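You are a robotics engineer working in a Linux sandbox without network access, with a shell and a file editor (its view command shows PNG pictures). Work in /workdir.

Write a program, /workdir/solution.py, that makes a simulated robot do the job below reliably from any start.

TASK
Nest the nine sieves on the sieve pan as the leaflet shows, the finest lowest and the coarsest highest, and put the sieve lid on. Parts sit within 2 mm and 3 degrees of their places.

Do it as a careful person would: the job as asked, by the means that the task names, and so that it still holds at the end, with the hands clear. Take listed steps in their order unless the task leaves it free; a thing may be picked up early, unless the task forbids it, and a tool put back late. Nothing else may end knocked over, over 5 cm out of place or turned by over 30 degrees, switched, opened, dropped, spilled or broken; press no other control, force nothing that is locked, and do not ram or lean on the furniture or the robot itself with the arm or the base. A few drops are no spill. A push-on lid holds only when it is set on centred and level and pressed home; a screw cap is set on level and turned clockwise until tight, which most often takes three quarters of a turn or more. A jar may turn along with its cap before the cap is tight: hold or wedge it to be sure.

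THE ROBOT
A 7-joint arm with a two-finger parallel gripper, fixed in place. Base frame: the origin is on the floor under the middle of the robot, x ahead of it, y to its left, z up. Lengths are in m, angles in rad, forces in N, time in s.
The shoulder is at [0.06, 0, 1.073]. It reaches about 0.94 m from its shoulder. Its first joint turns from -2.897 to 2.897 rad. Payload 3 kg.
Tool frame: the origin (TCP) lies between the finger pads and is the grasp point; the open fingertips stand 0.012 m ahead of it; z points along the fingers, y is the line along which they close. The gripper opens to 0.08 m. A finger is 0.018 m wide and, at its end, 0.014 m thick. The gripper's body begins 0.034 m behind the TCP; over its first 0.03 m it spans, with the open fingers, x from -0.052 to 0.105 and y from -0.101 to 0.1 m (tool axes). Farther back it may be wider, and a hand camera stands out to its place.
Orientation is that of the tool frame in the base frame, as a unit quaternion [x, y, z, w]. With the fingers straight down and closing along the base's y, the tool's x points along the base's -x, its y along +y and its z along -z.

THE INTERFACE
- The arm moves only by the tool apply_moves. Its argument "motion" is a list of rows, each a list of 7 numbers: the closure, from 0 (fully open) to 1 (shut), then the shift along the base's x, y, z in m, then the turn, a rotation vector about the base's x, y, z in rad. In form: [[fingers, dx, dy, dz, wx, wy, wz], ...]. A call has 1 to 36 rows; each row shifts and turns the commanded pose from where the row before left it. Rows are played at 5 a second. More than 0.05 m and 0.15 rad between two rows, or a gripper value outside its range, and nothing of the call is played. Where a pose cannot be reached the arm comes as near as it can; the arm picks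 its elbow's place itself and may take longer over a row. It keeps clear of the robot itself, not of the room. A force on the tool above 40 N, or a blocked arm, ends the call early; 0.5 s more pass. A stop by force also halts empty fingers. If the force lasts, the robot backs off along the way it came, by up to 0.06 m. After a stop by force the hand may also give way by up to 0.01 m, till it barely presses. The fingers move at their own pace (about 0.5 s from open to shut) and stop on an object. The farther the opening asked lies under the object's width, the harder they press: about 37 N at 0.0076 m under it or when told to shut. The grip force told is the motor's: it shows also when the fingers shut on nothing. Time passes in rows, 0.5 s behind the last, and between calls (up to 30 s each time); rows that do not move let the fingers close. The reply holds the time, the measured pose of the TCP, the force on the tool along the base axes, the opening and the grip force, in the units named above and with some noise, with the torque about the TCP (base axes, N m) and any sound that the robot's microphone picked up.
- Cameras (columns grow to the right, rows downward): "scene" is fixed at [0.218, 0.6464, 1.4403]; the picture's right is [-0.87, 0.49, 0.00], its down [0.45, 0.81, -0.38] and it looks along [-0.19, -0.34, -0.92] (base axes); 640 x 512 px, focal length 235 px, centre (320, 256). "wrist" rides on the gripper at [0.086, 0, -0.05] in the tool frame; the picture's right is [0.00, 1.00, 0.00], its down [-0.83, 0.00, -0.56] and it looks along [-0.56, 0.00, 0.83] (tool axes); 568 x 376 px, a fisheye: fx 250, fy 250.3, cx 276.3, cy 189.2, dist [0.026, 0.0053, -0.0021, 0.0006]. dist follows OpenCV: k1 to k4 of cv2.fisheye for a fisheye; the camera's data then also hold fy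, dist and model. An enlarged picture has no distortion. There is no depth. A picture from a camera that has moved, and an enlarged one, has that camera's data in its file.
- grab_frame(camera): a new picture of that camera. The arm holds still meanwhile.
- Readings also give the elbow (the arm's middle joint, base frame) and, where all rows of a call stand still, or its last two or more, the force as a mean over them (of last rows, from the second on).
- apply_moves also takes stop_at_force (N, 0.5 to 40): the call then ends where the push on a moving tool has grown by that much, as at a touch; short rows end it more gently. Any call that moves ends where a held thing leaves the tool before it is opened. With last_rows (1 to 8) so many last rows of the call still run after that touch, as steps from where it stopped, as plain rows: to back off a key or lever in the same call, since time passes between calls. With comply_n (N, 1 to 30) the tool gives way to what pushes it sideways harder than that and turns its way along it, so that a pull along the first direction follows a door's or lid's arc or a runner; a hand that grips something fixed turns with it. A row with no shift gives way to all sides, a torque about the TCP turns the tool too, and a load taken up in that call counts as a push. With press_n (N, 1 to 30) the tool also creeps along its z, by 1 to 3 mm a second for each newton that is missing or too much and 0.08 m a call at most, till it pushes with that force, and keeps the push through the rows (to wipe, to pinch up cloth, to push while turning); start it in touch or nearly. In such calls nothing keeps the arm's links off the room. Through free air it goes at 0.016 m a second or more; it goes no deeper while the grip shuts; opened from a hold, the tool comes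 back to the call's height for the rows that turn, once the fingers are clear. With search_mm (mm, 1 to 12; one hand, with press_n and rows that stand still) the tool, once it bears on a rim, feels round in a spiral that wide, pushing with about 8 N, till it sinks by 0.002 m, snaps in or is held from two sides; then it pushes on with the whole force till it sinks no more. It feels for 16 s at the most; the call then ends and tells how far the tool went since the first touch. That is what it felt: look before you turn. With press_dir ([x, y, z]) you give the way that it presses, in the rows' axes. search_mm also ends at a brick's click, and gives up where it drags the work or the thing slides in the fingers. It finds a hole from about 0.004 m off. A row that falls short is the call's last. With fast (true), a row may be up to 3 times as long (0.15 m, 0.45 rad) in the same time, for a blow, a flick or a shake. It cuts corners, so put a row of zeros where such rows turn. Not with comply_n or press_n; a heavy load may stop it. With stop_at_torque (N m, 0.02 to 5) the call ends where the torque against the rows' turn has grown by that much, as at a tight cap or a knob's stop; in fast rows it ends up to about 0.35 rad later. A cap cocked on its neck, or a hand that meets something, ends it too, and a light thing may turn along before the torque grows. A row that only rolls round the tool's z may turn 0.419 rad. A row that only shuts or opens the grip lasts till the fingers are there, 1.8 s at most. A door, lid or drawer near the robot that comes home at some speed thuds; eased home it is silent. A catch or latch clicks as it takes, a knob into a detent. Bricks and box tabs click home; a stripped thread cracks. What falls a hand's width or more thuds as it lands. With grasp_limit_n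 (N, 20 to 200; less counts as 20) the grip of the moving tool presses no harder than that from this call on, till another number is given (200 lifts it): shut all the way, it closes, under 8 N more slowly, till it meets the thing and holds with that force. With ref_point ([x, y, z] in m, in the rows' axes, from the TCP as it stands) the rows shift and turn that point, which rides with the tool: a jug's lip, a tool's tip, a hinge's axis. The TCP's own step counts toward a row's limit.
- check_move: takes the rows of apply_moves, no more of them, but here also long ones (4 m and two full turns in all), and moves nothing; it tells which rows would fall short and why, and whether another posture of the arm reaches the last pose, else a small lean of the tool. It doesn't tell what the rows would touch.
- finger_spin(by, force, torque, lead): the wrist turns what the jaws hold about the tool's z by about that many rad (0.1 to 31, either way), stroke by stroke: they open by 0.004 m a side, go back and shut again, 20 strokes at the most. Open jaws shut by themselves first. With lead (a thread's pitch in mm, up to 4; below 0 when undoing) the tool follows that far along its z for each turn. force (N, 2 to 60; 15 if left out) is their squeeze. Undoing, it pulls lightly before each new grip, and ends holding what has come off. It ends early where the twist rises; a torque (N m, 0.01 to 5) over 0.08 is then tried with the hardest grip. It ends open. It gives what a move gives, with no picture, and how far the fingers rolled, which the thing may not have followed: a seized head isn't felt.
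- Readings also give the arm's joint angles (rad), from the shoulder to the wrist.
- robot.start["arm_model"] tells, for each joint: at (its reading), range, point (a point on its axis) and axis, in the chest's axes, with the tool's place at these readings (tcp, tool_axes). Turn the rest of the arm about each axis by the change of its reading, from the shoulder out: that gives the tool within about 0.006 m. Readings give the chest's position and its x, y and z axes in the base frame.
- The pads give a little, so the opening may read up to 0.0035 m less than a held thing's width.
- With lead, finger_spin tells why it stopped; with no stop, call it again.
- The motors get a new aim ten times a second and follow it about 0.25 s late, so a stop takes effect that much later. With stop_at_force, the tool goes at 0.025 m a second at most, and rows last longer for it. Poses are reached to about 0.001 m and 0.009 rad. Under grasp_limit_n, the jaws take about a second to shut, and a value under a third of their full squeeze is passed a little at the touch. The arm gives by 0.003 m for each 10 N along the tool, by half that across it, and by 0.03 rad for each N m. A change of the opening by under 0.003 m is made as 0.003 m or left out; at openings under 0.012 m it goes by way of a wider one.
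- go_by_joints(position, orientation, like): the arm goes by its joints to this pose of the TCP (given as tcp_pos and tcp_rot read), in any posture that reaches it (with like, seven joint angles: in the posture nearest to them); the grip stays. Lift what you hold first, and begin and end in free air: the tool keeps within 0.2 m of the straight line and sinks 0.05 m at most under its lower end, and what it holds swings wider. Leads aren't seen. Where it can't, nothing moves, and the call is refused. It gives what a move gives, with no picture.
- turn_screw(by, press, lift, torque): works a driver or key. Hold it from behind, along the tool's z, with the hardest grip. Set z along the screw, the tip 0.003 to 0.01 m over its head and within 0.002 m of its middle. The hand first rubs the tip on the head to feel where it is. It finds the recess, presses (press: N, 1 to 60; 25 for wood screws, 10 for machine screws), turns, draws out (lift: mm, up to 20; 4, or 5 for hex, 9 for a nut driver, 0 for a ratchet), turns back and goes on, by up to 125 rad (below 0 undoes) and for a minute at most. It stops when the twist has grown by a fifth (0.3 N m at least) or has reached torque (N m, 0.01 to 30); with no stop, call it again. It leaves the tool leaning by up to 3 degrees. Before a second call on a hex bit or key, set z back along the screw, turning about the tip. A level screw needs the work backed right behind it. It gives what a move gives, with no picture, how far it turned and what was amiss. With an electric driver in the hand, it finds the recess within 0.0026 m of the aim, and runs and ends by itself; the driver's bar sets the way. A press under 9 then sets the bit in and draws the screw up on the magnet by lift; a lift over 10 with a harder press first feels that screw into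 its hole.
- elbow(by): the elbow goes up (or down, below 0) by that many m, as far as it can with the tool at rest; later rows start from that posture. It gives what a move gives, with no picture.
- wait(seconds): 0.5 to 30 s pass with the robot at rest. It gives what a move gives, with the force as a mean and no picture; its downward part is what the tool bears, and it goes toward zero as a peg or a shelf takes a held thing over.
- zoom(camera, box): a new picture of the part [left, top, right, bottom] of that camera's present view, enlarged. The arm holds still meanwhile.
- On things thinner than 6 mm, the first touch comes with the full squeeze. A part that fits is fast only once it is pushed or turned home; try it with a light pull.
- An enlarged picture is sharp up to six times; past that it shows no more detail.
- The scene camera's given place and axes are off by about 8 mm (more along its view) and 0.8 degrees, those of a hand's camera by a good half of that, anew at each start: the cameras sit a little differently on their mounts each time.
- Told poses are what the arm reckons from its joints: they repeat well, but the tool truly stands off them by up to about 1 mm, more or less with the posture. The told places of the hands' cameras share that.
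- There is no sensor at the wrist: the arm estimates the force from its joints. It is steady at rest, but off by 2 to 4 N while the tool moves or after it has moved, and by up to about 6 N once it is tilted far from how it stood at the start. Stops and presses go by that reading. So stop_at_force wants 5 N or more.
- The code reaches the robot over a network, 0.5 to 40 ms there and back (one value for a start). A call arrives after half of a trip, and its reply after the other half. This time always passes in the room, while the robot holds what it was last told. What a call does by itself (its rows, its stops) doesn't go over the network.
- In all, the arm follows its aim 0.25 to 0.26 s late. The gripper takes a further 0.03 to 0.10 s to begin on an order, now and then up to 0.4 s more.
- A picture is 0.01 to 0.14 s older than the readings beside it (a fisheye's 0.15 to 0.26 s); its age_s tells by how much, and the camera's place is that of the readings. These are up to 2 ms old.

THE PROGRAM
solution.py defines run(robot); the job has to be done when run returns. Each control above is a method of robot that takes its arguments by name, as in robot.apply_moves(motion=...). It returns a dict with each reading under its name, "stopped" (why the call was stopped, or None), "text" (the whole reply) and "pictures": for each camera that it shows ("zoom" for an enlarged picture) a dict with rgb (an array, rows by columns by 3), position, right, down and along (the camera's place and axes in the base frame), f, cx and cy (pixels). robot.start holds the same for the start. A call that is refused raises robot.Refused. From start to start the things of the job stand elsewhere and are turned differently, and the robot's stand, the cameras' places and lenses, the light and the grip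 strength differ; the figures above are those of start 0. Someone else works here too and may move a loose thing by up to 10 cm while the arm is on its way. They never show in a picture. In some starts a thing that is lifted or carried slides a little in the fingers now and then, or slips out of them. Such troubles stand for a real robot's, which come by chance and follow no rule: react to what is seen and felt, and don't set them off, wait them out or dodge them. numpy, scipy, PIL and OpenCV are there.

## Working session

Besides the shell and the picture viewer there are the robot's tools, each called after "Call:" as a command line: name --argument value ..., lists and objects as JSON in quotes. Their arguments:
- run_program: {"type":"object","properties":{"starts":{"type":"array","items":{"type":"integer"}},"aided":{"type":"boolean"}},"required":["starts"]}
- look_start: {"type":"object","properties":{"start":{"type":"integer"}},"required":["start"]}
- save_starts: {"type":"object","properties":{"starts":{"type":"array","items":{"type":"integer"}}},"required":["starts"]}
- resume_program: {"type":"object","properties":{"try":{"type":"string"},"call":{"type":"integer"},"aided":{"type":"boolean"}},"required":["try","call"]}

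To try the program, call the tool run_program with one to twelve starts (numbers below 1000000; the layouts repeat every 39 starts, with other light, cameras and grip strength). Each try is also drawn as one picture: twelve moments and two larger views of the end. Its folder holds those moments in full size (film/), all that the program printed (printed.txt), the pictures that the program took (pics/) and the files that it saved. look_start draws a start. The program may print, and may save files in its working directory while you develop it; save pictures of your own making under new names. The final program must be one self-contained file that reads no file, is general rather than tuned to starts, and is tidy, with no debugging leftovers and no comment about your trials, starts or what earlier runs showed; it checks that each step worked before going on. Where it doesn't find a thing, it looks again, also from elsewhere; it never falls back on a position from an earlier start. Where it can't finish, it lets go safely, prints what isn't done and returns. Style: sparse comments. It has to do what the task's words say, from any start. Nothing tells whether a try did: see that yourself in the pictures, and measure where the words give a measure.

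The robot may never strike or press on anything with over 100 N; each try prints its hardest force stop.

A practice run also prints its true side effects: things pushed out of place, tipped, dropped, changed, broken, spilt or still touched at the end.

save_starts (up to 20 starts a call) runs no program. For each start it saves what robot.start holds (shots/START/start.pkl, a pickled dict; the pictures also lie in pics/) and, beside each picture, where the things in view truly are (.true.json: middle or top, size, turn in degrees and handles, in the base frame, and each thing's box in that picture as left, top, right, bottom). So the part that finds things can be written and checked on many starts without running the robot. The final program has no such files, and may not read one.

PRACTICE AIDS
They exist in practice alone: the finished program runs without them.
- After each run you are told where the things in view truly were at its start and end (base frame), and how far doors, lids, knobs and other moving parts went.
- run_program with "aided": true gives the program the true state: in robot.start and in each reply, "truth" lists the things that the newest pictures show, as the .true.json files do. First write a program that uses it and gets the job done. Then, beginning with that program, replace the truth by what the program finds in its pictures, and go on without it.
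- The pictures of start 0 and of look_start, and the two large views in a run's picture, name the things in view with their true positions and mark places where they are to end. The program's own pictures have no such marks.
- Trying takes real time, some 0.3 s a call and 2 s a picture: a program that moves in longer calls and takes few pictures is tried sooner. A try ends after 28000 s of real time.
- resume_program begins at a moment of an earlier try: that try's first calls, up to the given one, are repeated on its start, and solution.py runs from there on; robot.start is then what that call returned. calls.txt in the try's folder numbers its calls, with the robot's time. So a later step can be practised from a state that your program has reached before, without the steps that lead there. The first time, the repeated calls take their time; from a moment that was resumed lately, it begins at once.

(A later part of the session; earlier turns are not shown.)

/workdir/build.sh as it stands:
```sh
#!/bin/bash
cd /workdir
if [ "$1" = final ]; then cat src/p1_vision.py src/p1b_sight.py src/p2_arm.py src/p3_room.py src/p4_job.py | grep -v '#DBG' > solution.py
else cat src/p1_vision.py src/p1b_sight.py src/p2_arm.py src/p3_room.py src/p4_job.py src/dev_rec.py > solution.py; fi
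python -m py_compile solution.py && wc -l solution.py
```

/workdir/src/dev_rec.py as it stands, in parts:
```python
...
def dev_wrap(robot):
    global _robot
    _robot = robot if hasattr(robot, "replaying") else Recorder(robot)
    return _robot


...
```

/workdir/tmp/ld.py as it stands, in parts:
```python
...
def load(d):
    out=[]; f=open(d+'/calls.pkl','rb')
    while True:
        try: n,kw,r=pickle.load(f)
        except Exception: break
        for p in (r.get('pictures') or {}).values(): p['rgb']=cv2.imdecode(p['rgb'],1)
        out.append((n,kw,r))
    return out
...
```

```bash
cd /workdir && cat src/p4_job.py
```

```text
def grasp_poses(part, grasps):
    """Tool places and axes for rows of (yaw, side, tilt): a sieve is pinched by its wall, the lid by its knob."""
    yaw, side, _ = grasps.T
    if part.kind == "lid":
        offsets = np.tile((KNOB_HEIGHT - 5 * MM) * UP, (len(grasps), 1))
    else:
        offsets = 39.2 * MM * side[:, None] * heading(yaw + np.pi / 2) - GRIP_DEPTH * UP
    return part.top + offsets @ part.axes.T, part.axes @ np.array([tool_axes(yaw, tilt) for yaw, _, tilt in grasps])


def all_grasps(part, tilts=(0.0,)):
    sides = (1,) if part.kind == "lid" else (-1, 1)
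    return np.array([(yaw, side, tilt) for yaw in np.radians(np.arange(0, 360, 10)) for side in sides for tilt in tilts])


def carried(part, positions, axes, top, spin):
    """Where tool poses that hold the part go when it is spun and set level at `top`."""
    turn = turned(spin * UP) @ part.axes.T
    return top + (positions - part.top) @ turn.T, turn @ axes


def half_turns(angle):
    """A sieve has a label on both sides, so half a turn makes no difference."""
    return wrap(2 * angle) / 2


class Job:
    def __init__(self, robot):
        self.arm = Arm(robot)
        self.camera = Camera(self.arm)
        self.room = Room(self.arm)
        self.middle, self.area = None, None
        self.hold = None

    # Moving

    @property
    def held(self):
        if self.hold is None:
            return None
        part, position, axes = self.hold
        turn = self.arm.axes @ axes.T
        return part.moved(turn, self.arm.position - turn @ position)

    def note_hold(self, part):
        self.hold = part, self.arm.position, self.arm.axes

    def go(self, position, axes):
        arm, held = self.arm, self.held
        joints, reached = arm.postures(position, axes)
        if not reached[0]:
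            raise Trouble("a pose is out of reach")
        load = None if held is None else (held.hull() - arm.position) @ arm.axes
        for posture in self.room.route(joints[0], load):
            arm.swing(posture)

    def room_for(self, part, positions, axes, columns=None):
        """The clearance of tool poses that hold the part, and of those just above them; below zero out of reach."""
        columns = self.room.columns(but=part.name) if columns is None else columns
        top = [part.top] if part.kind == "sieve" else []
        joints, reached = self.arm.postures(np.r_[positions, positions + HOVER * UP], np.r_[axes, axes])
        gaps = np.full(len(joints), -1.0)
        beside = [column for column in columns if span(column - part.top) > RADIUS]
        gaps[reached] = self.room.clearance(joints[reached], OPENING[part.kind], columns + top, beside)
        return gaps.reshape(2, -1).min(0)

    def room_to_set(self, part, positions, axes, top, spin):
        return self.room_for(Part(part.name, top), *carried(part, positions, axes, top, spin))

    # Finding things

    def find_work(self):
        """The middle of the place where the parts stand."""
        arm, rims = self.arm, np.zeros((0, 3))
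        views = [View(picture) for picture in arm.robot.start["pictures"].values()]
        for turn in (0, -1, 1, -2, 2, None):
            for view in views:
                rims = np.r_[rims, find_rims([view], arm.shoulder, 0.96, [self.room.bench + HEIGHT["sieve"]], 0.62)]
            rims = rims[span(rims - arm.shoulder) > 0.25]
            near = span(rims[:, None] - rims) < 0.4
            if len(rims) and near.sum(1).max() >= 6:
                group = rims[near[near.sum(1).argmax()]]
                return (group.mean(0) + (group.min(0) + group.max(0)) / 2) / 2
            if turn is not None:
                self.go(arm.shoulder * [1, 1, 0] + 0.4 * heading(0.8 * turn) + self.overview * UP, tool_axes(0.8 * turn))
                views = [self.camera.take()]
        raise Trouble("the sieves are nowhere to be seen")

    @property
    def overview(self):
        return self.room.bench + 0.46

    def survey(self, spread=1.0):
        """Looks over the bench from three places and notes the loose parts and everything tall."""
        arm, room = self.arm, self.room
        outwards, distance = bearing(self.middle - arm.shoulder), span(self.middle - arm.shoulder)
        triples, sightings = [], []
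        for back, aside, turn, tilt in STATIONS:
            station = arm.shoulder + np.clip(distance - back, 0.36, 0.58) * heading(outwards)
            station = (station + spread * aside * heading(outwards + np.pi / 2)) * [1, 1, 0] + self.overview * UP
            yaw = outwards + turn / spread
            self.go(station, tool_axes(yaw, tilt))
            views = []
            for step in (heading(yaw + np.pi / 2), heading(yaw + np.pi), np.zeros(3)):
                arm.glide(station + 0.05 * step, tool_axes(yaw, tilt), 0.04)
                views.insert(0, self.picture())
            triples.append(views)
            heights = [room.bench + HEIGHT[kind] for kind in ("sieve", "lid")]
            for point in find_rims(views, self.middle, 0.6, heights, 0.3)[:16]:
                if not (room.stack and span(point - room.stack[0].top) < RADIUS):
                    view = self.picture(Part("pan", point).hull(0.025))
                    sightings += [(view, part) for part in [recognise(view, point, room.bench)] if part]
        names = [name for name in ORDER[len(room.stack):] if not (self.hold and name == self.held.name)]
        if self.area is None:
            for _ in range(2):
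                rays = [(part.top - view.place) @ view.axes for view, part in sightings]
                named = name_sightings(sightings, names)
                if len(named) >= 10:
                    room.bench = calibrate(self.camera.mount, named, room.bench, 0.03)
                for (view, part), ray in zip(sightings, rays):
                    part.top = at_height(view, view.place + view.axes @ ray, room.bench + HEIGHT[part.kind])
                    align(view, part, 2 * MM)
        room.loose = merge_sightings(name_sightings(sightings, names), room.bench)
        room.set_fixtures(np.vstack([tall_points(views, self.middle, room.bench) for views in triples]))
        log("survey", len(sightings), "bench %.1f" % (room.bench / MM), "mount", self.camera.mount / MM, "missing", [n for n in names if n not in room.loose], "labels", sum(p.label is not None for p in room.loose.values()))  #DBG

    def picture(self, points=None):
        view = self.camera.take(points)
        view.covers = view.covers + (self.held.covers() if self.hold else [])
        return view

    def measure(self, part, reach=6 * MM, lean_spread=1e-4):
        """Finds the part's pose anew in a close picture from where the arm stands."""
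        view = self.picture(part.hull(reach + 6 * MM))
        found = copy.deepcopy(part)
        align(view, found, reach, 3 * MM)
        support = fit([view], found, 3 * MM, lean_spread)
        label, quality = read_label(view, found) if part.kind != "lid" else (None, 0)
        log("  measure", part.name, "sup %.2f" % support, "moved", (found.top - part.top) / MM, "lean", np.degrees(found.lean), "label", label is not None and "%.1f q %.2f" % (np.degrees(label), quality), dev_truth(found, label))  #DBG
        if support < 0.5:
            raise Trouble(f"the {part.name} {part.kind} is not where it was")
        part.top, part.lean = found.top, found.lean
        if label is not None and (part.label is None or quality > 0.15):
            part.label = label
        return quality

    def look(self, part, bearings):
        """Measures the part from a clear pose that faces its side at one of the bearings."""
        options = [(b + np.pi + off, abs(off), back, rise) for b in bearings for off in np.radians(np.arange(-40, 41, 10))
                   for back in (0.03, 0.08, 0.13) for rise in (0.07, 0.12, 0.2, 0.3)]
        yaw, off, back, rise = np.transpose(options)
        positions = part.top - back[:, None] * heading(yaw) + rise[:, None] * UP
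        axes = np.array([tool_axes(y) for y in yaw])
        joints, good = self.arm.postures(positions, axes)
        good[good] = self.room.clearance(joints[good], FULL_OPENING, self.room.columns()) > 2 * TIGHT
        if not good.any():
            return 0.0
        ahead = back + self.camera.offset[0]
        facing = (ahead * np.cos(off + 0.35) - RADIUS) / np.hypot(ahead - RADIUS, rise + 0.06)
        best = np.argmax(np.minimum(facing, 0.45) - 0.5 * back - 0.02 * abs(joints - self.arm.joints).max(1) - 9 * ~good)
        self.go(positions[best], axes[best])
        return self.measure(part)

    def find_label(self, part):
        start = bearing(self.arm.shoulder - part.top)
        for turn in (0, 90, 45, 135) if part.kind == "sieve" else (0, 90, 270, 180, 45, 135, 225, 315):
            if part.label is None:
                self.look(part, start + np.radians([turn, turn + 180] if part.kind == "sieve" else [turn]))

    # Handling

    def seat(self, part):
        """Where the part's top belongs on the stack."""
        return self.room.stack[-1].top + (HEIGHT[part.kind] - SKIRT) * UP

    def spins(self, part):
        """The turns that put the part's labels in line with the pan's."""
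        label = self.room.stack[0].label
        if label is None or part.label is None:
            return np.radians(np.arange(-180, 180, 30))
        return half_turns(label - part.label) + np.array([0, np.pi])

    def grasp_for_stack(self, part):
        """The best upright grasp with which the part can go on the stack, or None."""
        grasps = all_grasps(part)
        positions, axes = grasp_poses(part, grasps)
        there = np.max([self.room_to_set(part, positions, axes, self.seat(part), spin) for spin in self.spins(part)], 0)
        gaps = np.minimum(self.room_for(part, positions, axes), there)
        merit = np.minimum(gaps, 20 * MM) - 0.5 * MM * abs(wrap(grasps[:, 0] - yaw_of(self.arm.axes)))
        if part.label is not None:
            towards = bearing(positions + axes @ self.camera.offset - part.top)
            merit -= 8 * MM * np.clip(abs(half_turns(towards - part.label)), 0.2, 1.0)
        best = np.argmax(np.where(gaps >= TIGHT, merit, -1))
        log("  plan", part.name, "options", (gaps >= TIGHT).sum(), "gap %.0f" % (gaps[best] / MM), np.degrees(grasps[best, 0]), grasps[best, 1])  #DBG
        return grasps[best] if gaps[best] >= TIGHT else None

    def columns_at_turn(self, name):
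        """What will stand about when it is that part's turn."""
        room, level = self.room, ORDER.index(name)
        top = room.stack[0].top + (level - 1) * (HEIGHT["sieve"] - SKIRT) * UP
        return [top, *[part.top for other, part in room.loose.items() if ORDER.index(other) > level]]

    def ease_at_turn(self, part):
        """How many upright grasps will have ample room when it is the part's turn."""
        gaps = self.room_for(part, *grasp_poses(part, all_grasps(part)), self.columns_at_turn(part.name))
        return np.mean(gaps >= 2 * TIGHT)

    def free_spots(self, part):
        """Free places among the parts where this one would be easy to take, the best first."""
        room = self.room
        spots = self.middle * [1, 1, 0] + grid(0.5, 0.02) + (room.bench + HEIGHT[part.kind]) * UP
        spots = spots[self.area.find_simplex(spots[:, :2]) >= 0]
        gaps = room.gap(spots - (HEIGHT[part.kind] - 5 * MM) * UP, room.columns(but=part.name), 0.1) - RADIUS
        spots, gaps = spots[gaps > 10 * MM], gaps[gaps > 10 * MM]
        merit = np.minimum(gaps, 0.04) + 0.3 * np.minimum(span(spots - room.stack[0].top), 0.25)
        merit -= 0.3 * np.maximum(abs(span(spots - self.arm.shoulder) - 0.52) - 0.1, 0) + 0.02 * span(spots - part.top)
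        chosen = []
        for spot in spots[np.argsort(-merit)]:
            if len(chosen) < 10 and all(span(spot - other) > 0.05 for other in chosen):
                chosen.append(spot)
        ease = np.array([self.ease_at_turn(Part(part.name, spot)) for spot in chosen])
        return [(chosen[i], ease[i]) for i in np.argsort(-np.minimum(ease, 0.6), kind="stable")]

    def shift(self, part, least_ease=0.0):
        """Moves a part that is hard to get at to a free spot, if that can be done."""
        grasps = all_grasps(part, np.radians([0, -10, 10, -20, 20, -28, 28, -36, 36]))
        positions, axes = grasp_poses(part, grasps)
        gaps = self.room_for(part, positions, axes)
        merit = np.minimum(gaps, 16 * MM) - 10 * MM * abs(grasps[:, 2])
        order = [i for i in np.argsort(-merit)[:8] if gaps[i] >= TIGHT / 2]
        log("  shift", part.name, "gap %.0f" % (gaps[merit.argmax()] / MM), np.degrees(grasps[merit.argmax()]))  #DBG
        for spot, ease in self.free_spots(part) if order else []:
            for i in order if ease > least_ease else []:
                if max(self.room_to_set(part, positions[[i]], axes[[i]], spot, spin)[0] for spin in QUARTERS) >= TIGHT:
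                    log("  to", spot, "ease %.2f" % ease)  #DBG
                    self.pick(part, grasps[i])
                    self.put_down(spot)
                    return True
        return False

    def make_room(self):
        """Moves away the parts that the stack would block, or that are out of easy reach, before it is too late."""
        for name in ORDER[len(self.room.stack) + 1:]:
            part = self.room.loose.get(name)
            if part and self.ease_at_turn(part) < 0.03:
                self.shift(part, 0.1)

    def pick(self, part, grasp):
        arm, planned = self.arm, part.top.copy()
        (position,), (axes,) = grasp_poses(part, grasp[None])
        self.go(position + HOVER * UP, axes)
        self.measure(part)
        (position,), (axes,) = grasp_poses(part, grasp[None])
        if span(part.top - planned) > 4 * MM and self.room_for(part, position[None], axes[None])[0] < TIGHT / 2:
            raise Trouble(f"there is no room to take the {part.name} {part.kind}")
        arm.opening = OPENING[part.kind]
        arm.glide(position + 0.75 * HOVER * UP, axes)
        if arm.glide(position, axes, 4 * MM, stop_at_force=8) and arm.position[2] > position[2] + 2.5 * MM:
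            raise Trouble(f"the fingers met something at the {part.name} {part.kind}")
        arm.set_fingers(0.0)
        log("  grip", arm.reading["gripper_width"], arm.reading["gripper_force"], "miss", (arm.position - position) / MM)  #DBG
        self.note_hold(self.room.loose.pop(part.name))
        arm.glide(arm.position + 10 * MM * UP, axes, 4 * MM)
        arm.glide(position + HOVER * UP, axes)
        self.check_hold(self.camera.take(self.held.hull(12 * MM)))

    def check_hold(self, view):
        """Finds how the part lies in the fingers."""
        part = self.held
        align(view, part, 4 * MM, 3 * MM)
        support = fit([view], part, 3 * MM, 0.05)
        label, quality = read_label(view, part) if part.kind == "sieve" else (None, 0)
        log("  held sup %.2f" % support, "in tool", (part.top - self.arm.position) @ self.arm.axes / MM, "lean", part.axes[:, 2] @ self.arm.axes[:, :2] * 57.3, "label change", label is not None and part.label is not None and "%.1f q %.2f" % (np.degrees(half_turns(label - part.label)), quality), dev_truth(part, label))  #DBG
        if support < 0.45:
            raise Trouble(f"the {part.name} {part.kind} is not in the fingers")
        if label is not None and (part.label is None or quality > 0.12):
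            part.label = label
        self.note_hold(part)

    def carry(self, top, spins, gap):
        """Carries the held part over that place, with the roomiest of the spins."""
        arm, held = self.arm, self.held
        poses = [carried(held, arm.position[None], arm.axes[None], top, spin) for spin in spins]
        positions, axes = (np.concatenate(x) for x in zip(*poses))
        gaps = self.room_for(Part(held.name, top), positions, axes)
        roll = abs(arm.postures(positions, axes)[0][:, 6] - arm.joints[6])
        best = np.argmax(np.minimum(gaps, 20 * MM) - 1 * MM * roll)
        if gaps[best] < TIGHT / 2:
            raise Trouble(f"there is no room to set the {held.name} {held.kind} down")
        self.go(positions[best] + gap * UP, axes[best])

    def release(self):
        part, self.hold = self.held, None
        self.arm.set_fingers(OPENING[part.kind])
        self.room.loose[part.name] = part
        self.arm.glide(self.arm.position + HOVER * UP)
        self.arm.set_fingers(FULL_OPENING)
        return part

    def put_down(self, spot):
        arm = self.arm
        self.carry(spot, QUARTERS, HOVER)
        self.check_hold(self.camera.take(self.held.hull(12 * MM)))
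        position, axes = carried(self.held, arm.position, arm.axes, spot, 0.0)
        arm.glide(position + 0.8 * HOVER * UP, axes)
        arm.glide(position + 6 * MM * UP, axes, 4 * MM, stop_at_force=6)
        if arm.position[2] > position[2] + 9 * MM:
            raise Trouble("the free spot is taken")
        arm.glide(position - 5 * MM * UP, axes, 1.5 * MM, stop_at_force=5)
        log("  put down", (arm.position - position) / MM, arm.reading["contact_force"])  #DBG
        self.measure(self.release())

    def nest(self):
        """Sets the held part into the top of the stack, measuring the one against the other."""
        arm, below = self.arm, self.room.stack[-1]
        self.carry(self.seat(self.held), self.spins(self.held), SKIRT + 28 * MM)
        for attempt in range(7):
            view = self.camera.take(np.r_[self.held.hull(8 * MM), below.hull(8 * MM)])
            self.check_hold(view)
            held, found = self.held, copy.deepcopy(below)
            align(view, found, 1.5 * MM if attempt else 5 * MM, 0.0, held.covers())
            support = fit([view], found, 0.7 * MM, covers=held.covers())
            if support < 0.45:
                raise Trouble("the stack is not where it was")
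            log("  below sup %.2f" % support, (found.top - below.top) / MM)  #DBG
            below.top = found.top
            spin = min(self.spins(held), key=lambda angle: abs(wrap(angle)))
            miss = self.seat(held) - held.top
            log("  miss", miss / MM, "lean", np.degrees(held.lean), "spin %.1f" % np.degrees(wrap(spin)))  #DBG
            position, axes = carried(held, arm.position, arm.axes, self.seat(held), spin)
            if attempt and span(miss) < (0.3 + 0.08 * attempt) * MM and span(held.lean) < 0.012 and abs(wrap(spin)) < 0.02:
                break
            arm.glide(position + (SKIRT + 4 * MM) * UP, axes, 0.01)
        start = arm.position
        stop = arm.glide(start + (miss[2] - 3 * MM) * UP, None, 1 * MM, stop_at_force=6)
        log("  lowered", (arm.position - start - miss[2] * UP) / MM, bool(stop), arm.reading["contact_force"], arm.reading["torque"])  #DBG
        return self.release()

    def check_nested(self, part):
        below = self.room.stack[-1]
        view = self.picture(np.r_[part.hull(8 * MM), below.hull(8 * MM)])
        align(view, part, 3 * MM, 2 * MM)
        support = fit([view], part, 3 * MM, 0.05)
        label, quality = read_label(view, part) if part.kind == "sieve" else (None, 0)
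        found = copy.deepcopy(below)
        align(view, found, 2 * MM, 0.0, part.covers())
        lower = fit([view], found, 1 * MM, covers=part.covers())
        log("  NESTED sup %.2f %.2f" % (support, lower), "vs before", (part.top - below.top) / MM, "vs now", (part.top - found.top) / MM, "lean", np.degrees(part.lean), label is not None and "label %.1f" % np.degrees(half_turns(label - self.room.stack[0].label)), dev_truth(part, label))  #DBG
        part.lean = np.zeros(2)
        self.room.stack.append(self.room.loose.pop(part.name))

    def add(self, name):
        room = self.room
        self.make_room()
        for _ in range(3):
            part = room.loose[name]
            if part.kind == "sieve" and room.stack[0].label is not None:
                self.find_label(part)
            grasp = self.grasp_for_stack(part)
            if grasp is not None:
                self.pick(part, grasp)
                return self.check_nested(self.nest())
            if not self.shift(part):
                break
        raise Trouble(f"the {name} {part.kind} cannot be reached")

    def do(self):
        arm, room = self.arm, self.room
        arm.glide(arm.position * [1, 1, 0] + self.overview * UP, step=0.04)
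        self.middle = self.find_work()
        self.survey()
        tops = np.array([part.top for part in room.loose.values()])
        self.area = Delaunay(tops[:, :2])
        pan = room.loose.pop("pan")
        room.stack.append(pan)
        self.find_label(pan)
        if pan.label is not None:
            self.look(pan, [pan.label])
        for name in ORDER[1:]:
            log(name, "t", arm.reading["time_s"], "call", arm.robot.count)  #DBG
            for attempt in range(3):
                try:
                    self.add(name)
                    break
                except Trouble as trouble:
                    log("TROUBLE", trouble, "call", arm.robot.count)  #DBG
                    if self.hold or attempt == 2:
                        raise
                    arm.glide(arm.position + HOVER * UP)
                    arm.set_fingers(FULL_OPENING)
                    self.survey()
        arm.glide(arm.position + HOVER * UP)


def run(robot):
    robot = dev_wrap(robot)  #DBG
    try:
        Job(robot).do()
    except Trouble as trouble:
        print("Not done:", trouble)
```

```bash
cd /workdir && sed -i 's/robot if hasattr(robot, "replaying") else/robot if getattr(robot, "replaying", None) is True else/' src/dev_rec.py && ./build.sh
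```

```text
1204 solution.py
```

Call:
run_program --starts '[8]' --aided true

```text
start 8: the program ran to its end; ended at 253 s after 274 calls; force stops 0; side effects: none; picture: runs/012_start8/film.png
truly, at the start (base frame, m): sieve pan middle [0.343, 0.385, 0.755], turned 44.0 degrees; black sieve middle [0.588, 0.22, 0.756], turned 127.0 degrees; pink sieve middle [0.186, 0.385, 0.756], turned -33.0 degrees; purple sieve middle [0.529, 0.368, 0.756], turned -116.0 degrees; blue sieve middle [0.299, 0.709, 0.756], turned -112.0 degrees; teal sieve middle [0.434, 0.297, 0.756], turned 63.0 degrees; green sieve middle [0.396, 0.544, 0.756], turned -96.0 degrees; yellow sieve middle [0.282, 0.273, 0.756], turned -74.0 degrees; orange sieve middle [0.176, 0.58, 0.756], turned -114.0 degrees; red sieve middle [0.263, 0.486, 0.756], turned -48.0 degrees; sieve lid middle [0.519, 0.133, 0.754], turned -31.0 degrees
truly, at the end (base frame, m): sieve pan middle [0.343, 0.385, 0.755], turned 44.0 degrees; black sieve middle [0.344, 0.385, 0.779], turned -136.0 degrees; pink sieve middle [0.344, 0.385, 0.805], turned -136.0 degrees; purple sieve middle [0.345, 0.385, 0.831], turned -136.0 degrees; green sieve middle [0.391, 0.555, 0.756], turned -96.0 degrees; yellow sieve middle [0.282, 0.273, 0.756], turned -74.0 degrees; orange sieve middle [0.176, 0.58, 0.756], turned -114.0 degrees; sieve leaflet middle [0.68, 0.537, 0.873], turned -48.0 degrees
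Not done: the green sieve is not in the fingers
```

```bash
cd /workdir && cat runs/012_start8/log.txt; ls runs/012_start8 runs/012_start8/pics | head -30; cat runs/012_start8/printed.txt
```

```text
survey 28 bench 742.2 mount [ 3.56  1.24  2.51  1.77 -0.01  5.01] missing [] labels 7
  measure pan sup 0.91 moved [ 0.94 -0.65 -0.51] lean [-0.  0.] label False | true top 770 tilt 0 err [-1.2 -2.4]
  measure pan sup 0.80 moved [-0.44  2.13 -0.16] lean [-0. -0.] label -46.1 q 0.44 | true top 770 tilt 0 err [-1.6 -0.2] lab -0.1
  measure pan sup 0.88 moved [-0.18 -0.16  0.07] lean [-0. -0.] label -46.0 q 0.43 | true top 770 tilt 0 err [-1.8 -0.4] lab 0.0
black t 53.8 call 88
  shift red gap 25 [  0.  -57.3   0. ]
  to [0.43 0.18 0.78] ease 0.75
  measure red sup 1.00 moved [-0.44 -0.72 -0.33] lean [ 0. -0.] label -137.9 q 0.34 | true top 773 tilt 0 err [-1.6 -2.8] lab 0.1
  grip 0.0032 25.2 miss [ 0.53  0.48 -0.1 ]
  held sup 0.91 in tool [ 0.12 37.41 -5.75] lean [-0.23 -1.17] label change False | true top 823 tilt 1 err [ 0.  -1.6]
  held sup 0.90 in tool [-0.18 37.61 -5.3 ] lean [-0.36 -1.21] label change False | true top 826 tilt 1 err [-1.  -0.7]
  put down [ 0.47  0.2  -2.32] [0.7, -0.5, 1.6]
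  measure red sup 0.95 moved [-1.65 -1.62  1.65] lean [ 0.63 -0.11] label -132.6 q 0.21 | true top 773 tilt 0 err [-2.3 -3.2] lab 0.4
  plan black options 63 gap 25 10.0 -1.0
  measure black sup 0.96 moved [-0.99 -1.24 -0.62] lean [ 0. -0.] label -142.1 q 0.37 | true top 773 tilt 0 err [-1.6 -3.1] lab 0.9
  grip 0.0025 24.6 miss [ 0.46 -0.39 -0.31]
  held sup 0.84 in tool [ 0.93 37.26 -6.52] lean [ 0.15 -0.57] label change 3.1 q 0.53 | true top 824 tilt 0 err [-1.1 -2.3] lab 1.0
  held sup 0.89 in tool [ 0.23 39.8  -7.16] lean [ 0.36 -0.23] label change 0.0 q 0.53 | true top 833 tilt 1 err [-1.4 -1. ] lab 1.0
  below sup 0.93 [ 0.59 -0.36  0.31]
  miss [  3.17  -0.71 -35.02] lean [ 0.3  -0.43] spin 0.0
  held sup 0.91 in tool [ 0.34 40.09 -7.32] lean [ 0.37 -0.25] label change -0.1 q 0.53 | true top 809 tilt 1 err [-1.1 -1. ] lab 1.0
  below sup 0.71 [-0.02 -0.27  0.04]
  miss [  0.85  -0.07 -11.33] lean [ 0.18 -0.01] spin 0.0
  held sup 0.88 in tool [ 0.28 39.42 -6.98] lean [ 0.32 -0.1 ] label change 0.0 q 0.53 | true top 808 tilt 1 err [-1.2 -1. ] lab 1.0
  below sup 0.89 [ 0.11  0.22 -0.31]
  miss [ -0.91   0.2  -11.15] lean [-0.19  0.11] spin 0.0
  held sup 0.89 in tool [ 0.47 39.9  -6.88] lean [ 0.33 -0.11] label change -0.0 q 0.53 | true top 808 tilt 1 err [-1.5 -0.5] lab 1.0
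  below sup 0.75 [-0.02 -0.16 -0.04]
  miss [  0.38  -0.46 -10.8 ] lean [-0.19  0.13] spin 0.0
  held sup 0.91 in tool [ 0.56 39.69 -7.29] lean [ 0.32 -0.1 ] label change 0.0 q 0.53 | true top 809 tilt 1 err [-1.1 -0.3] lab 1.1
  below sup 0.79 [ 0.11  0.46 -0.12]
  miss [  0.07   0.83 -11.84] lean [-0.19  0.11] spin -0.0
  held sup 0.90 in tool [ 0.42 39.45 -7.33] lean [ 0.32 -0.24] label change -0.2 q 0.53 | true top 808 tilt 1 err [-1.5 -1.3] lab 0.9
  below sup 0.95 [ 0.03 -0.4   0.32]
  miss [ -0.53  -0.57 -10.65] lean [ 0.49 -0.32] spin 0.1
  held sup 0.89 in tool [ 0.24 39.85 -7.03] lean [ 0.34 -0.16] label change -0.2 q 0.53 | true top 808 tilt 1 err [-1.4 -0.7] lab 0.2
  below sup 0.90 [-0.1   0.05 -0.11]
  miss [  0.27  -0.16 -10.65] lean [-0.17  0.01] spin -0.2
  lowered [ 0.6  -0.7  -0.85] True [1.0, -1.1, 1.1] [0.11, 0.16, 0.15]
  NESTED sup 0.87 0.00 vs before [ 1.15 -1.15 26.18] vs now [ 1.15 -1.15 26.18] lean [0.08 0.06] label -0.2 | true top 796 tilt 0 err [-1. -2.] lab -0.2
pink t 116.7 call 147
  measure pink sup 0.99 moved [ 1.36 -0.11 -0.29] lean [ 0. -0.] label -122.8 q 0.42 | true top 773 tilt 0 err [-0.6 -1.7] lab 0.2
  plan pink options 45 gap 25 70.0 1.0
  measure pink sup 0.99 moved [-0.08  0.06 -0.23] lean [ 0. -0.] label -122.7 q 0.38 | true top 773 tilt 0 err [-0.7 -1.7] lab 0.3
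  grip 0.0032 25.3 miss [ 0.5   0.37 -0.22]
  held sup 0.88 in tool [  1.41 -39.75  -6.17] lean [0.38 0.53] label change -3.7 q 0.55 | true top 824 tilt 1 err [ 0.9 -1.9] lab -0.3
  held sup 0.91 in tool [  0.44 -43.3   -5.7 ] lean [0.12 0.56] label change -0.1 q 0.54 | true top 860 tilt 2 err [-1.8 -4.2] lab -0.9
  below sup 0.97 [-1.76 -1.26  0.1 ]
  miss [ -0.87   1.92 -34.39] lean [0.31 0.3 ] spin -0.0
  held sup 0.93 in tool [  0.43 -42.82  -6.17] lean [0.26 0.53] label change 0.0 q 0.54 | true top 836 tilt 1 err [-2.1 -4. ] lab -0.9
  below sup 0.95 [ 0.36 -0.   -0.18]
  miss [ -0.24  -0.22 -11.64] lean [-0.11  0.03] spin -0.1
  lowered [-0.3  -0.1  -0.16] True [0.9, -0.1, 0.2] [0.03, 0.24, 0.25]
  NESTED sup 0.98 1.00 vs before [-0.51  1.69 26.81] vs now [ 0.03  0.08 26.13] lean [1.16 0.11] label 0.9 | true top 824 tilt 1 err [-1.9 -2.6] lab -0.1
purple t 146.3 call 173
  plan purple options 57 gap 25 0.0 1.0
  measure purple sup 0.98 moved [-0.42 -1.28 -0.58] lean [-0. -0.] label 154.0 q 0.39 | true top 773 tilt 0 err [-1.6 -3.2] lab -0.0
  grip 0.0029 25.0 miss [0.69 0.5  0.65]
  held sup 0.86 in tool [ -0.24 -42.26  -5.04] lean [0.45 1.21] label change -2.0 q 0.56 | true top 823 tilt 0 err [-0.1 -3.8] lab -1.0
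  held sup 0.93 in tool [ -0.8  -42.97  -5.07] lean [0.21 1.18] label change -0.1 q 0.56 | true top 887 tilt 1 err [-0.7 -4.3] lab -1.0
  below sup 0.99 [ 0.33 -0.12  0.99]
  miss [  0.16   0.65 -33.99] lean [-0.15  0.12] spin 0.1
  held sup 0.89 in tool [ -0.58 -42.89  -4.94] lean [0.25 1.14] label change -0.0 q 0.56 | true top 864 tilt 1 err [-1.7 -4.6] lab -1.1
  below sup 0.99 [-0.16  0.11 -0.03]
  miss [ -0.01   0.   -11.19] lean [-0.13  0.06] spin 0.1
  lowered [0.1  0.2  4.19] True [-0.3, 0.9, 1.7] [-0.14, 0.16, 0.16]
  NESTED sup 0.99 0.98 vs before [ 0.12 -0.87 24.27] vs now [-0.14 -0.23 24.78] lean [-0.15 -0.07] label 0.9 | true top 848 tilt 0 err [-1.6 -2.5] lab -0.0
blue t 171.2 call 196
  plan blue options 32 gap 25 130.0 -1.0
  measure blue sup 0.94 moved [ 1.54  2.23 -0.5 ] lean [0. 0.] label -22.1 q 0.35 | true top 773 tilt 0 err [-1. -1.] lab -0.1
  grip 0.0029 24.9 miss [-0.15  0.8   0.57]
  held sup 0.90 in tool [-2.08 40.22 -5.33] lean [ 0.78 -1.13] label change -1.2 q 0.52 | true top 822 tilt 0 err [-2.  -0.9] lab 1.2
  held sup 0.92 in tool [-0.85 40.08 -5.35] lean [ 0.84 -0.77] label change -0.2 q 0.53 | true top 911 tilt 1 err [-2.2 -0.6] lab 0.8
  below sup 1.00 [ 1.29  1.8  -0.19]
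  miss [  0.94   2.95 -35.27] lean [-0.06 -0.26] spin 0.2
  held sup 0.93 in tool [-0.67 39.85 -5.3 ] lean [ 0.83 -0.71] label change -0.0 q 0.53 | true top 887 tilt 1 err [-1.4 -0.9] lab 0.8
  below sup 1.00 [ 0.22 -0.11 -0.13]
  miss [ -0.62   0.16 -11.17] lean [ 0.34 -0.17] spin 0.3
  held sup 0.92 in tool [-0.5 40.1 -5.4] lean [ 0.78 -0.72] label change 0.1 q 0.53 | true top 887 tilt 1 err [-1.7 -0.4] lab 1.4
  below sup 0.98 [-0.18  0.03  0.1 ]
  miss [  0.46  -0.3  -11.21] lean [-0.34  0.13] spin -0.3
  held sup 0.92 in tool [-0.83 39.95 -5.68] lean [ 0.83 -0.68] label change 0.1 q 0.53 | true top 887 tilt 1 err [-1.2 -0.4] lab 1.4
  below sup 0.97 [0.13 0.14 0.11]
  miss [  0.06   0.77 -10.92] lean [0.2  0.18] spin -0.3
  held sup 0.91 in tool [ 0.3  39.87 -5.32] lean [ 0.79 -0.77] label change 4.3 q 0.51 | true top 886 tilt 1 err [-1.9 -0.3] lab 1.3
  below sup 0.97 [-0.11 -0.17  0.16]
  miss [ -0.35   0.56 -10.24] lean [-0.02 -0.34] spin -4.3
  held sup 0.92 in tool [ 0.37 39.85 -5.34] lean [ 0.85 -0.63] label change -0.3 q 0.51 | true top 887 tilt 1 err [-2.2 -0.3] lab 0.5
  below sup 0.98 [-0.08  0.02  0.11]
  miss [ -0.12  -0.49 -10.87] lean [-0.1  -0.18] spin 0.6
  lowered [-0.1   0.   -0.53] True [0.8, -0.6, 0.9] [0.09, 0.27, 0.02]
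  NESTED sup 0.98 1.00 vs before [ 0.95 -0.39 25.63] vs now [ 0.26 -0.19 25.42] lean [0.03 0.14] label -1.2 | true top 874 tilt 0 err [-0.3 -1.2] lab -0.1
teal t 207.3 call 230
  plan teal options 35 gap 20 119.99999999999999 -1.0
  measure teal sup 0.99 moved [ 0.97  0.91 -0.14] lean [0. 0.] label -27.1 q 0.35 | true top 773 tilt 0 err [-0.9 -1.5] lab -0.1
  grip 0.0029 24.5 miss [ 0.26 -0.03 -0.9 ]
  held sup 0.88 in tool [ 0.03 40.43 -6.32] lean [ 0.71 -1.01] label change 3.3 q 0.49 | true top 825 tilt 0 err [-2.4 -0.9] lab 1.2
  held sup 0.89 in tool [-0.05 40.05 -5.57] lean [ 0.32 -1.  ] label change -4.2 q 0.51 | true top 937 tilt 1 err [-2.2  0.3] lab 1.6
  below sup 0.97 [-0.02  0.09  0.48]
  miss [ -0.17  -0.32 -34.53] lean [-0.48  0.1 ] spin 4.5
  held sup 0.91 in tool [-0.45 39.93 -6.  ] lean [ 0.4  -1.04] label change -0.0 q 0.51 | true top 914 tilt 1 err [-1.7 -0.2] lab 1.2
  below sup 1.00 [0.2  0.05 0.01]
  miss [ -0.52   0.19 -10.73] lean [ 0.31 -0.19] spin -0.1
  held sup 0.90 in tool [-0.36 40.21 -5.93] lean [ 0.44 -1.09] label change 0.0 q 0.51 | true top 913 tilt 1 err [-1.8 -0.6] lab 1.2
  below sup 1.00 [-0.25 -0.22 -0.03]
  miss [  0.37   0.35 -10.76] lean [-0.35  0.12] spin -0.2
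  held sup 0.89 in tool [-0.18 40.24 -5.86] lean [ 0.36 -1.02] label change -0.0 q 0.51 | true top 914 tilt 1 err [-2.  -0.4] lab 1.2
  below sup 1.00 [ 0.05  0.02 -0.04]
  miss [ -0.41  -0.8  -11.34] lean [0.15 0.18] spin -0.1
  held sup 0.90 in tool [-0.32 40.13 -5.73] lean [ 0.44 -1.04] label change -0.1 q 0.51 | true top 914 tilt 2 err [-1.9 -0.2] lab 1.6
  below sup 1.00 [ 0.01  0.08 -0.17]
  miss [  0.53   0.1  -10.64] lean [ 0.28 -0.27] spin 0.4
  lowered [ 0.6   0.4  -0.76] True [0.8, -1.4, 1.4] [-0.05, 0.37, 0.18]
  NESTED sup 0.99 1.00 vs before [ 1.28 -0.41 26.74] vs now [ 0.17 -0.12 26.31] lean [-0.97 -0.47] label -1.5 | true top 902 tilt 1 err [-1.1 -0.5] lab 0.6
green t 239.4 call 263
  plan green options 17 gap 21 29.999999999999996 1.0
  measure green sup 0.98 moved [ 0.49 -0.53 -0.35] lean [-0. -0.] label -185.8 q 0.39 | true top 773 tilt 0 err [-1.1 -3. ] lab 0.2
  grip 0.0032 25.6 miss [0.23 0.13 0.02]
  held sup 0.04 in tool [ -0.46 -39.99  -5.03] lean [0.07 0.48] label change False | true top 773 tilt 0 err [  4.4 -14.8]
TROUBLE the green sieve is not in the fingers call 274
runs/012_start8:
calls.pkl
calls.txt
film
film.png
log.txt
pics
printed.txt
solution.py

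runs/012_start8/pics:
000_scene.json
000_scene.png
000_wrist.json
000_wrist.png
006_wrist.json
006_wrist.png
009_wrist.json
009_wrist.png
012_wrist.json
012_wrist.png
013_zoom.json
013_zoom.png
014_zoom.json
014_zoom.png
015_zoom.json
015_zoom.png
016_zoom.json
016_zoom.png
017_zoom.json
Not done: the green sieve is not in the fingers
```

View /workdir/runs/012_start8/film.png

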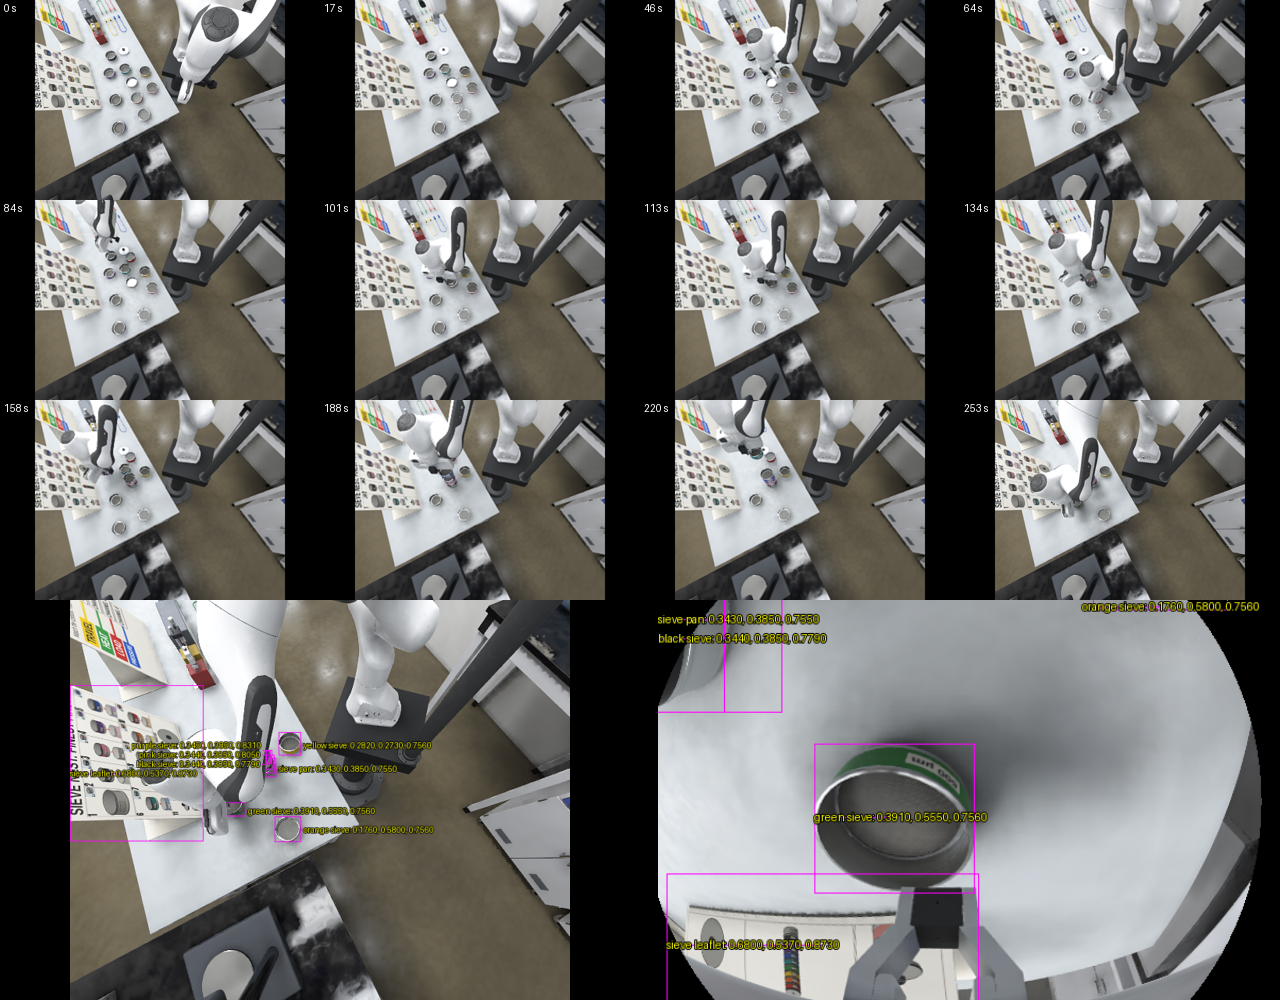

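```bash
cd /workdir && cat > tmp/calls.py <<'E'
import pickle, cv2, numpy as np
def load_calls(run):
    out=[]
    with open(f'/workdir/runs/{run}/calls.pkl','rb') as f:
        while True:
            try: out.append(pickle.load(f))
            except EOFError: break
    return out
def pic(r):
    for k,p in r['pictures'].items():
        if k!='scene': return {**p,'rgb':cv2.imdecode(p['rgb'],1)}
if __name__=='__main__':
    import sys
    c=load_calls(sys.argv[1]); a,b=int(sys.argv[2]),int(sys.argv[3])
    np.set_printoptions(precision=4,suppress=True,linewidth=200)
    for i in range(a,min(b+1,len(c))):
        n,kw,r=c[i]
        k={x:(y if x!='motion' else (len(y),np.round(np.array(y[0])*[1,1e3,1e3,1e3,1,1,1],2).tolist())) for x,y in kw.items() if x not in('like','orientation','position')}
        if 'refused' in r: print(i,n,k,r); continue
        if n in('zoom','grab_frame'): print(i,n); continue
        print(i,n,k,'t',r['time_s'],r['tcp_pos'],'F',r['contact_force'],'T',r['torque'],'w',r['gripper_width'],r['gripper_force'],r['stopped'] or '')
        if len(sys.argv)>4: print('   ',r['text'])
E
python tmp/calls.py 012_start8 266 274; python tmp/calls.py 012_start8 271 272 v; python tmp/calls.py 012_start8 186 196
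```

```text
266 wait {'seconds': 0.5} t 244.5 [0.3747, 0.5755, 0.818] F [-0.3, -0.4, -0.2] T [0.02, 0.05, 0.03] w 0.0799 0.2 
267 zoom
268 apply_moves {'motion': (1, [0.7, 0.57, -0.53, -12.62, 0.0, -0.0, 0.0])} t 245.8 [0.3753, 0.5749, 0.8058] F [1.4, -0.3, 0.3] T [-0.03, 0.3, 0.08] w 0.0238 0.0 
269 apply_moves {'motion': (10, [0.7, -0.0, 0.01, -3.79, 0.0, 0.0, -0.0]), 'stop_at_force': 8} t 248.4 [0.3754, 0.5752, 0.7678] F [1.4, -0.1, 0.1] T [0.05, 0.33, 0.09] w 0.0238 0.0 
270 apply_moves {'motion': (2, [1.0, 0.0, 0.0, 0.0, 0.0, 0.0, 0.0])} t 249.5 [0.3755, 0.5751, 0.7679] F [1.7, 0.5, -0.4] T [-0.05, 0.32, 0.07] w 0.0032 25.6 
271 apply_moves {'motion': (3, [1.0, 0.0, 0.0, 3.33, -0.0, -0.0, -0.0])} t 250.6 [0.3757, 0.5751, 0.7773] F [0.6, -0.7, -2.2] T [0.09, 0.23, -0.05] w 0.0032 25.5 
272 apply_moves {'motion': (3, [1.0, -0.14, -0.04, 13.53, 0.0, -0.0, -0.0])} t 251.8 [0.3752, 0.5746, 0.8182] F [-1.0, -0.1, -0.2] T [-0.05, 0.15, 0.08] w 0.0 19.1 stopped in row 3: the held thing left the tool; the commanded pose is now the measured one
273 wait {'seconds': 0.5} t 252.9 [0.3752, 0.5746, 0.818] F [-1.1, -0.1, -0.2] T [-0.06, 0.14, 0.08] w 0.0 19.7 
274 zoom
271 apply_moves {'motion': (3, [1.0, 0.0, 0.0, 3.33, -0.0, -0.0, -0.0])} t 250.6 [0.3757, 0.5751, 0.7773] F [0.6, -0.7, -2.2] T [0.09, 0.23, -0.05] w 0.0032 25.5 
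    time_s: 250.6
tcp_pos: [0.3757, 0.5751, 0.7773]
tcp_rot: [-0.26, 0.965, 0.0, -0.001]
contact_force: [0.6, -0.7, -2.2]
torque: [0.09, 0.23, -0.05]
gripper_width: 0.0032
gripper_force: 25.5
joint angles: [1.058, 0.754, 0.012, 1.761, -0.014, 0.628, 0.552]
elbow: [0.195, 0.2411, 1.247]
joints allow a turn about the tool's z of: [2.094, -4.712]
chest position: [-0.0001, 0.0, 1.0729]
chest axes: [[1.0, 0.0, 0.0], [0.0, 1.0, 0.0], [0.0, 0.0, 1.0]]
272 apply_moves {'motion': (3, [1.0, -0.14, -0.04, 13.53, 0.0, -0.0, -0.0])} t 251.8 [0.3752, 0.5746, 0.8182] F [-1.0, -0.1, -0.2] T [-0.05, 0.15, 0.08] w 0.0 19.1 stopped in row 3: the held thing left the tool; the commanded pose is now the measured one
    time_s: 251.8
tcp_pos: [0.3752, 0.5746, 0.8182]
tcp_rot: [-0.257, 0.966, -0.004, 0.003]
contact_force: [-1.0, -0.1, -0.2]
torque: [-0.05, 0.15, 0.08]
gripper_width: 0.0
gripper_force: 19.1
joint angles: [1.063, 0.668, 0.007, 1.787, -0.023, 0.689, 0.567]
elbow: [0.1861, 0.2282, 1.2699]
joints allow a turn about the tool's z of: [2.094, -4.712]
chest position: [-0.0001, 0.0, 1.0729]
chest axes: [[1.0, 0.0, 0.0], [0.0, 1.0, 0.0], [0.0, 0.0, 1.0]]
stopped in row 3: the held thing left the tool; the commanded pose is now the measured one
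186 wait {'seconds': 0.5} t 161.3 [0.3537, 0.4239, 0.8813] F [1.6, -0.5, -1.5] T [0.1, 0.23, 0.1] w 0.0029 24.6 
187 zoom
188 apply_moves {'motion': (3, [1.0, 0.04, 0.23, -7.62, 0.0, -0.0, 0.0])} t 162.6 [0.354, 0.4247, 0.859] F [-0.2, 0.4, 0.1] T [-0.08, 0.16, 0.08] w 0.0029 24.7 
189 wait {'seconds': 0.5} t 163.6 [0.3539, 0.4245, 0.8586] F [-0.6, 0.2, -0.1] T [-0.05, 0.15, 0.08] w 0.0029 25.4 
190 zoom
191 apply_moves {'motion': (15, [1.0, 0.0, 0.0, -0.95, 0.0, 0.0, 0.0]), 'stop_at_force': 6} t 166.6 [0.354, 0.4247, 0.8516] F [-0.3, 0.9, 1.7] T [-0.14, 0.16, 0.16] w 0.0029 24.9 stopped in row 12: the force on the tool changed by as much as was asked; the commanded pose now lies on the row's line, as far along as the tool got
192 apply_moves {'motion': (2, [0.7, 0.0, 0.0, 0.0, 0.0, 0.0, 0.0])} t 167.7 [0.354, 0.4246, 0.8516] F [-0.1, 1.6, 0.9] T [-0.25, 0.15, 0.15] w 0.0238 0.0 
193 apply_moves {'motion': (3, [0.7, 0.0, 0.0, 16.67, 0.0, 0.0, 0.0])} t 168.8 [0.3535, 0.4243, 0.9011] F [1.2, -2.0, -0.9] T [0.19, 0.29, 0.05] w 0.0238 0.1 
194 apply_moves {'motion': (2, [0.0, 0.0, 0.0, 0.0, 0.0, 0.0, 0.0])} t 170.2 [0.3536, 0.4245, 0.9012] F [1.2, -1.9, -0.8] T [0.18, 0.29, 0.05] w 0.0796 0.0 
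195 wait {'seconds': 0.5} t 171.2 [0.3536, 0.4245, 0.9012] F [1.2, -1.9, -0.8] T [0.18, 0.29, 0.06] w 0.0796 0.1 
196 zoom
```

```bash
cd /workdir && python - <<'E'
import sys; sys.path.insert(0,'tmp')
from calls import *
c=load_calls('012_start8')
print(c[196][2]['truth'][:3])
last={}
for i,(n,kw,r) in enumerate(c):
    for t in r.get('truth') or []:
        if any(k in t['name'] for k in('pan','black','pink','purple','blue','teal')):
            s=(t['centre'],t['foot_top_z'],t['tilt'],t['yaw'])
            if last.get(t['name'])!=s and abs(t['centre'][0]-.344)<.01: print(i,n,t['name'],s)
            last[t['name']]=s
E
```

```text
[{'name': 'sieve pan', 'centre': [0.343, 0.385, 0.755], 'size': [0.081, 0.08, 0.03], 'yaw': 44.0, 'tilt': 0, 'foot_top_z': [0.74, 0.77]}, {'name': 'black sieve', 'centre': [0.344, 0.386, 0.779], 'size': [0.081, 0.08, 0.033], 'yaw': -136.0, 'tilt': 0, 'foot_top_z': [0.763, 0.796]}, {'name': 'pink sieve', 'centre': [0.344, 0.385, 0.805], 'size': [0.081, 0.08, 0.033], 'yaw': -136.0, 'tilt': 0, 'foot_top_z': [0.789, 0.822]}]
0 start sieve pan ([0.343, 0.385, 0.755], [0.74, 0.77], 0, 44.0)Traceback (most recent call last):
  File "<stdin>", line 9, in <module>
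KeyError: 'foot_top_z'
```

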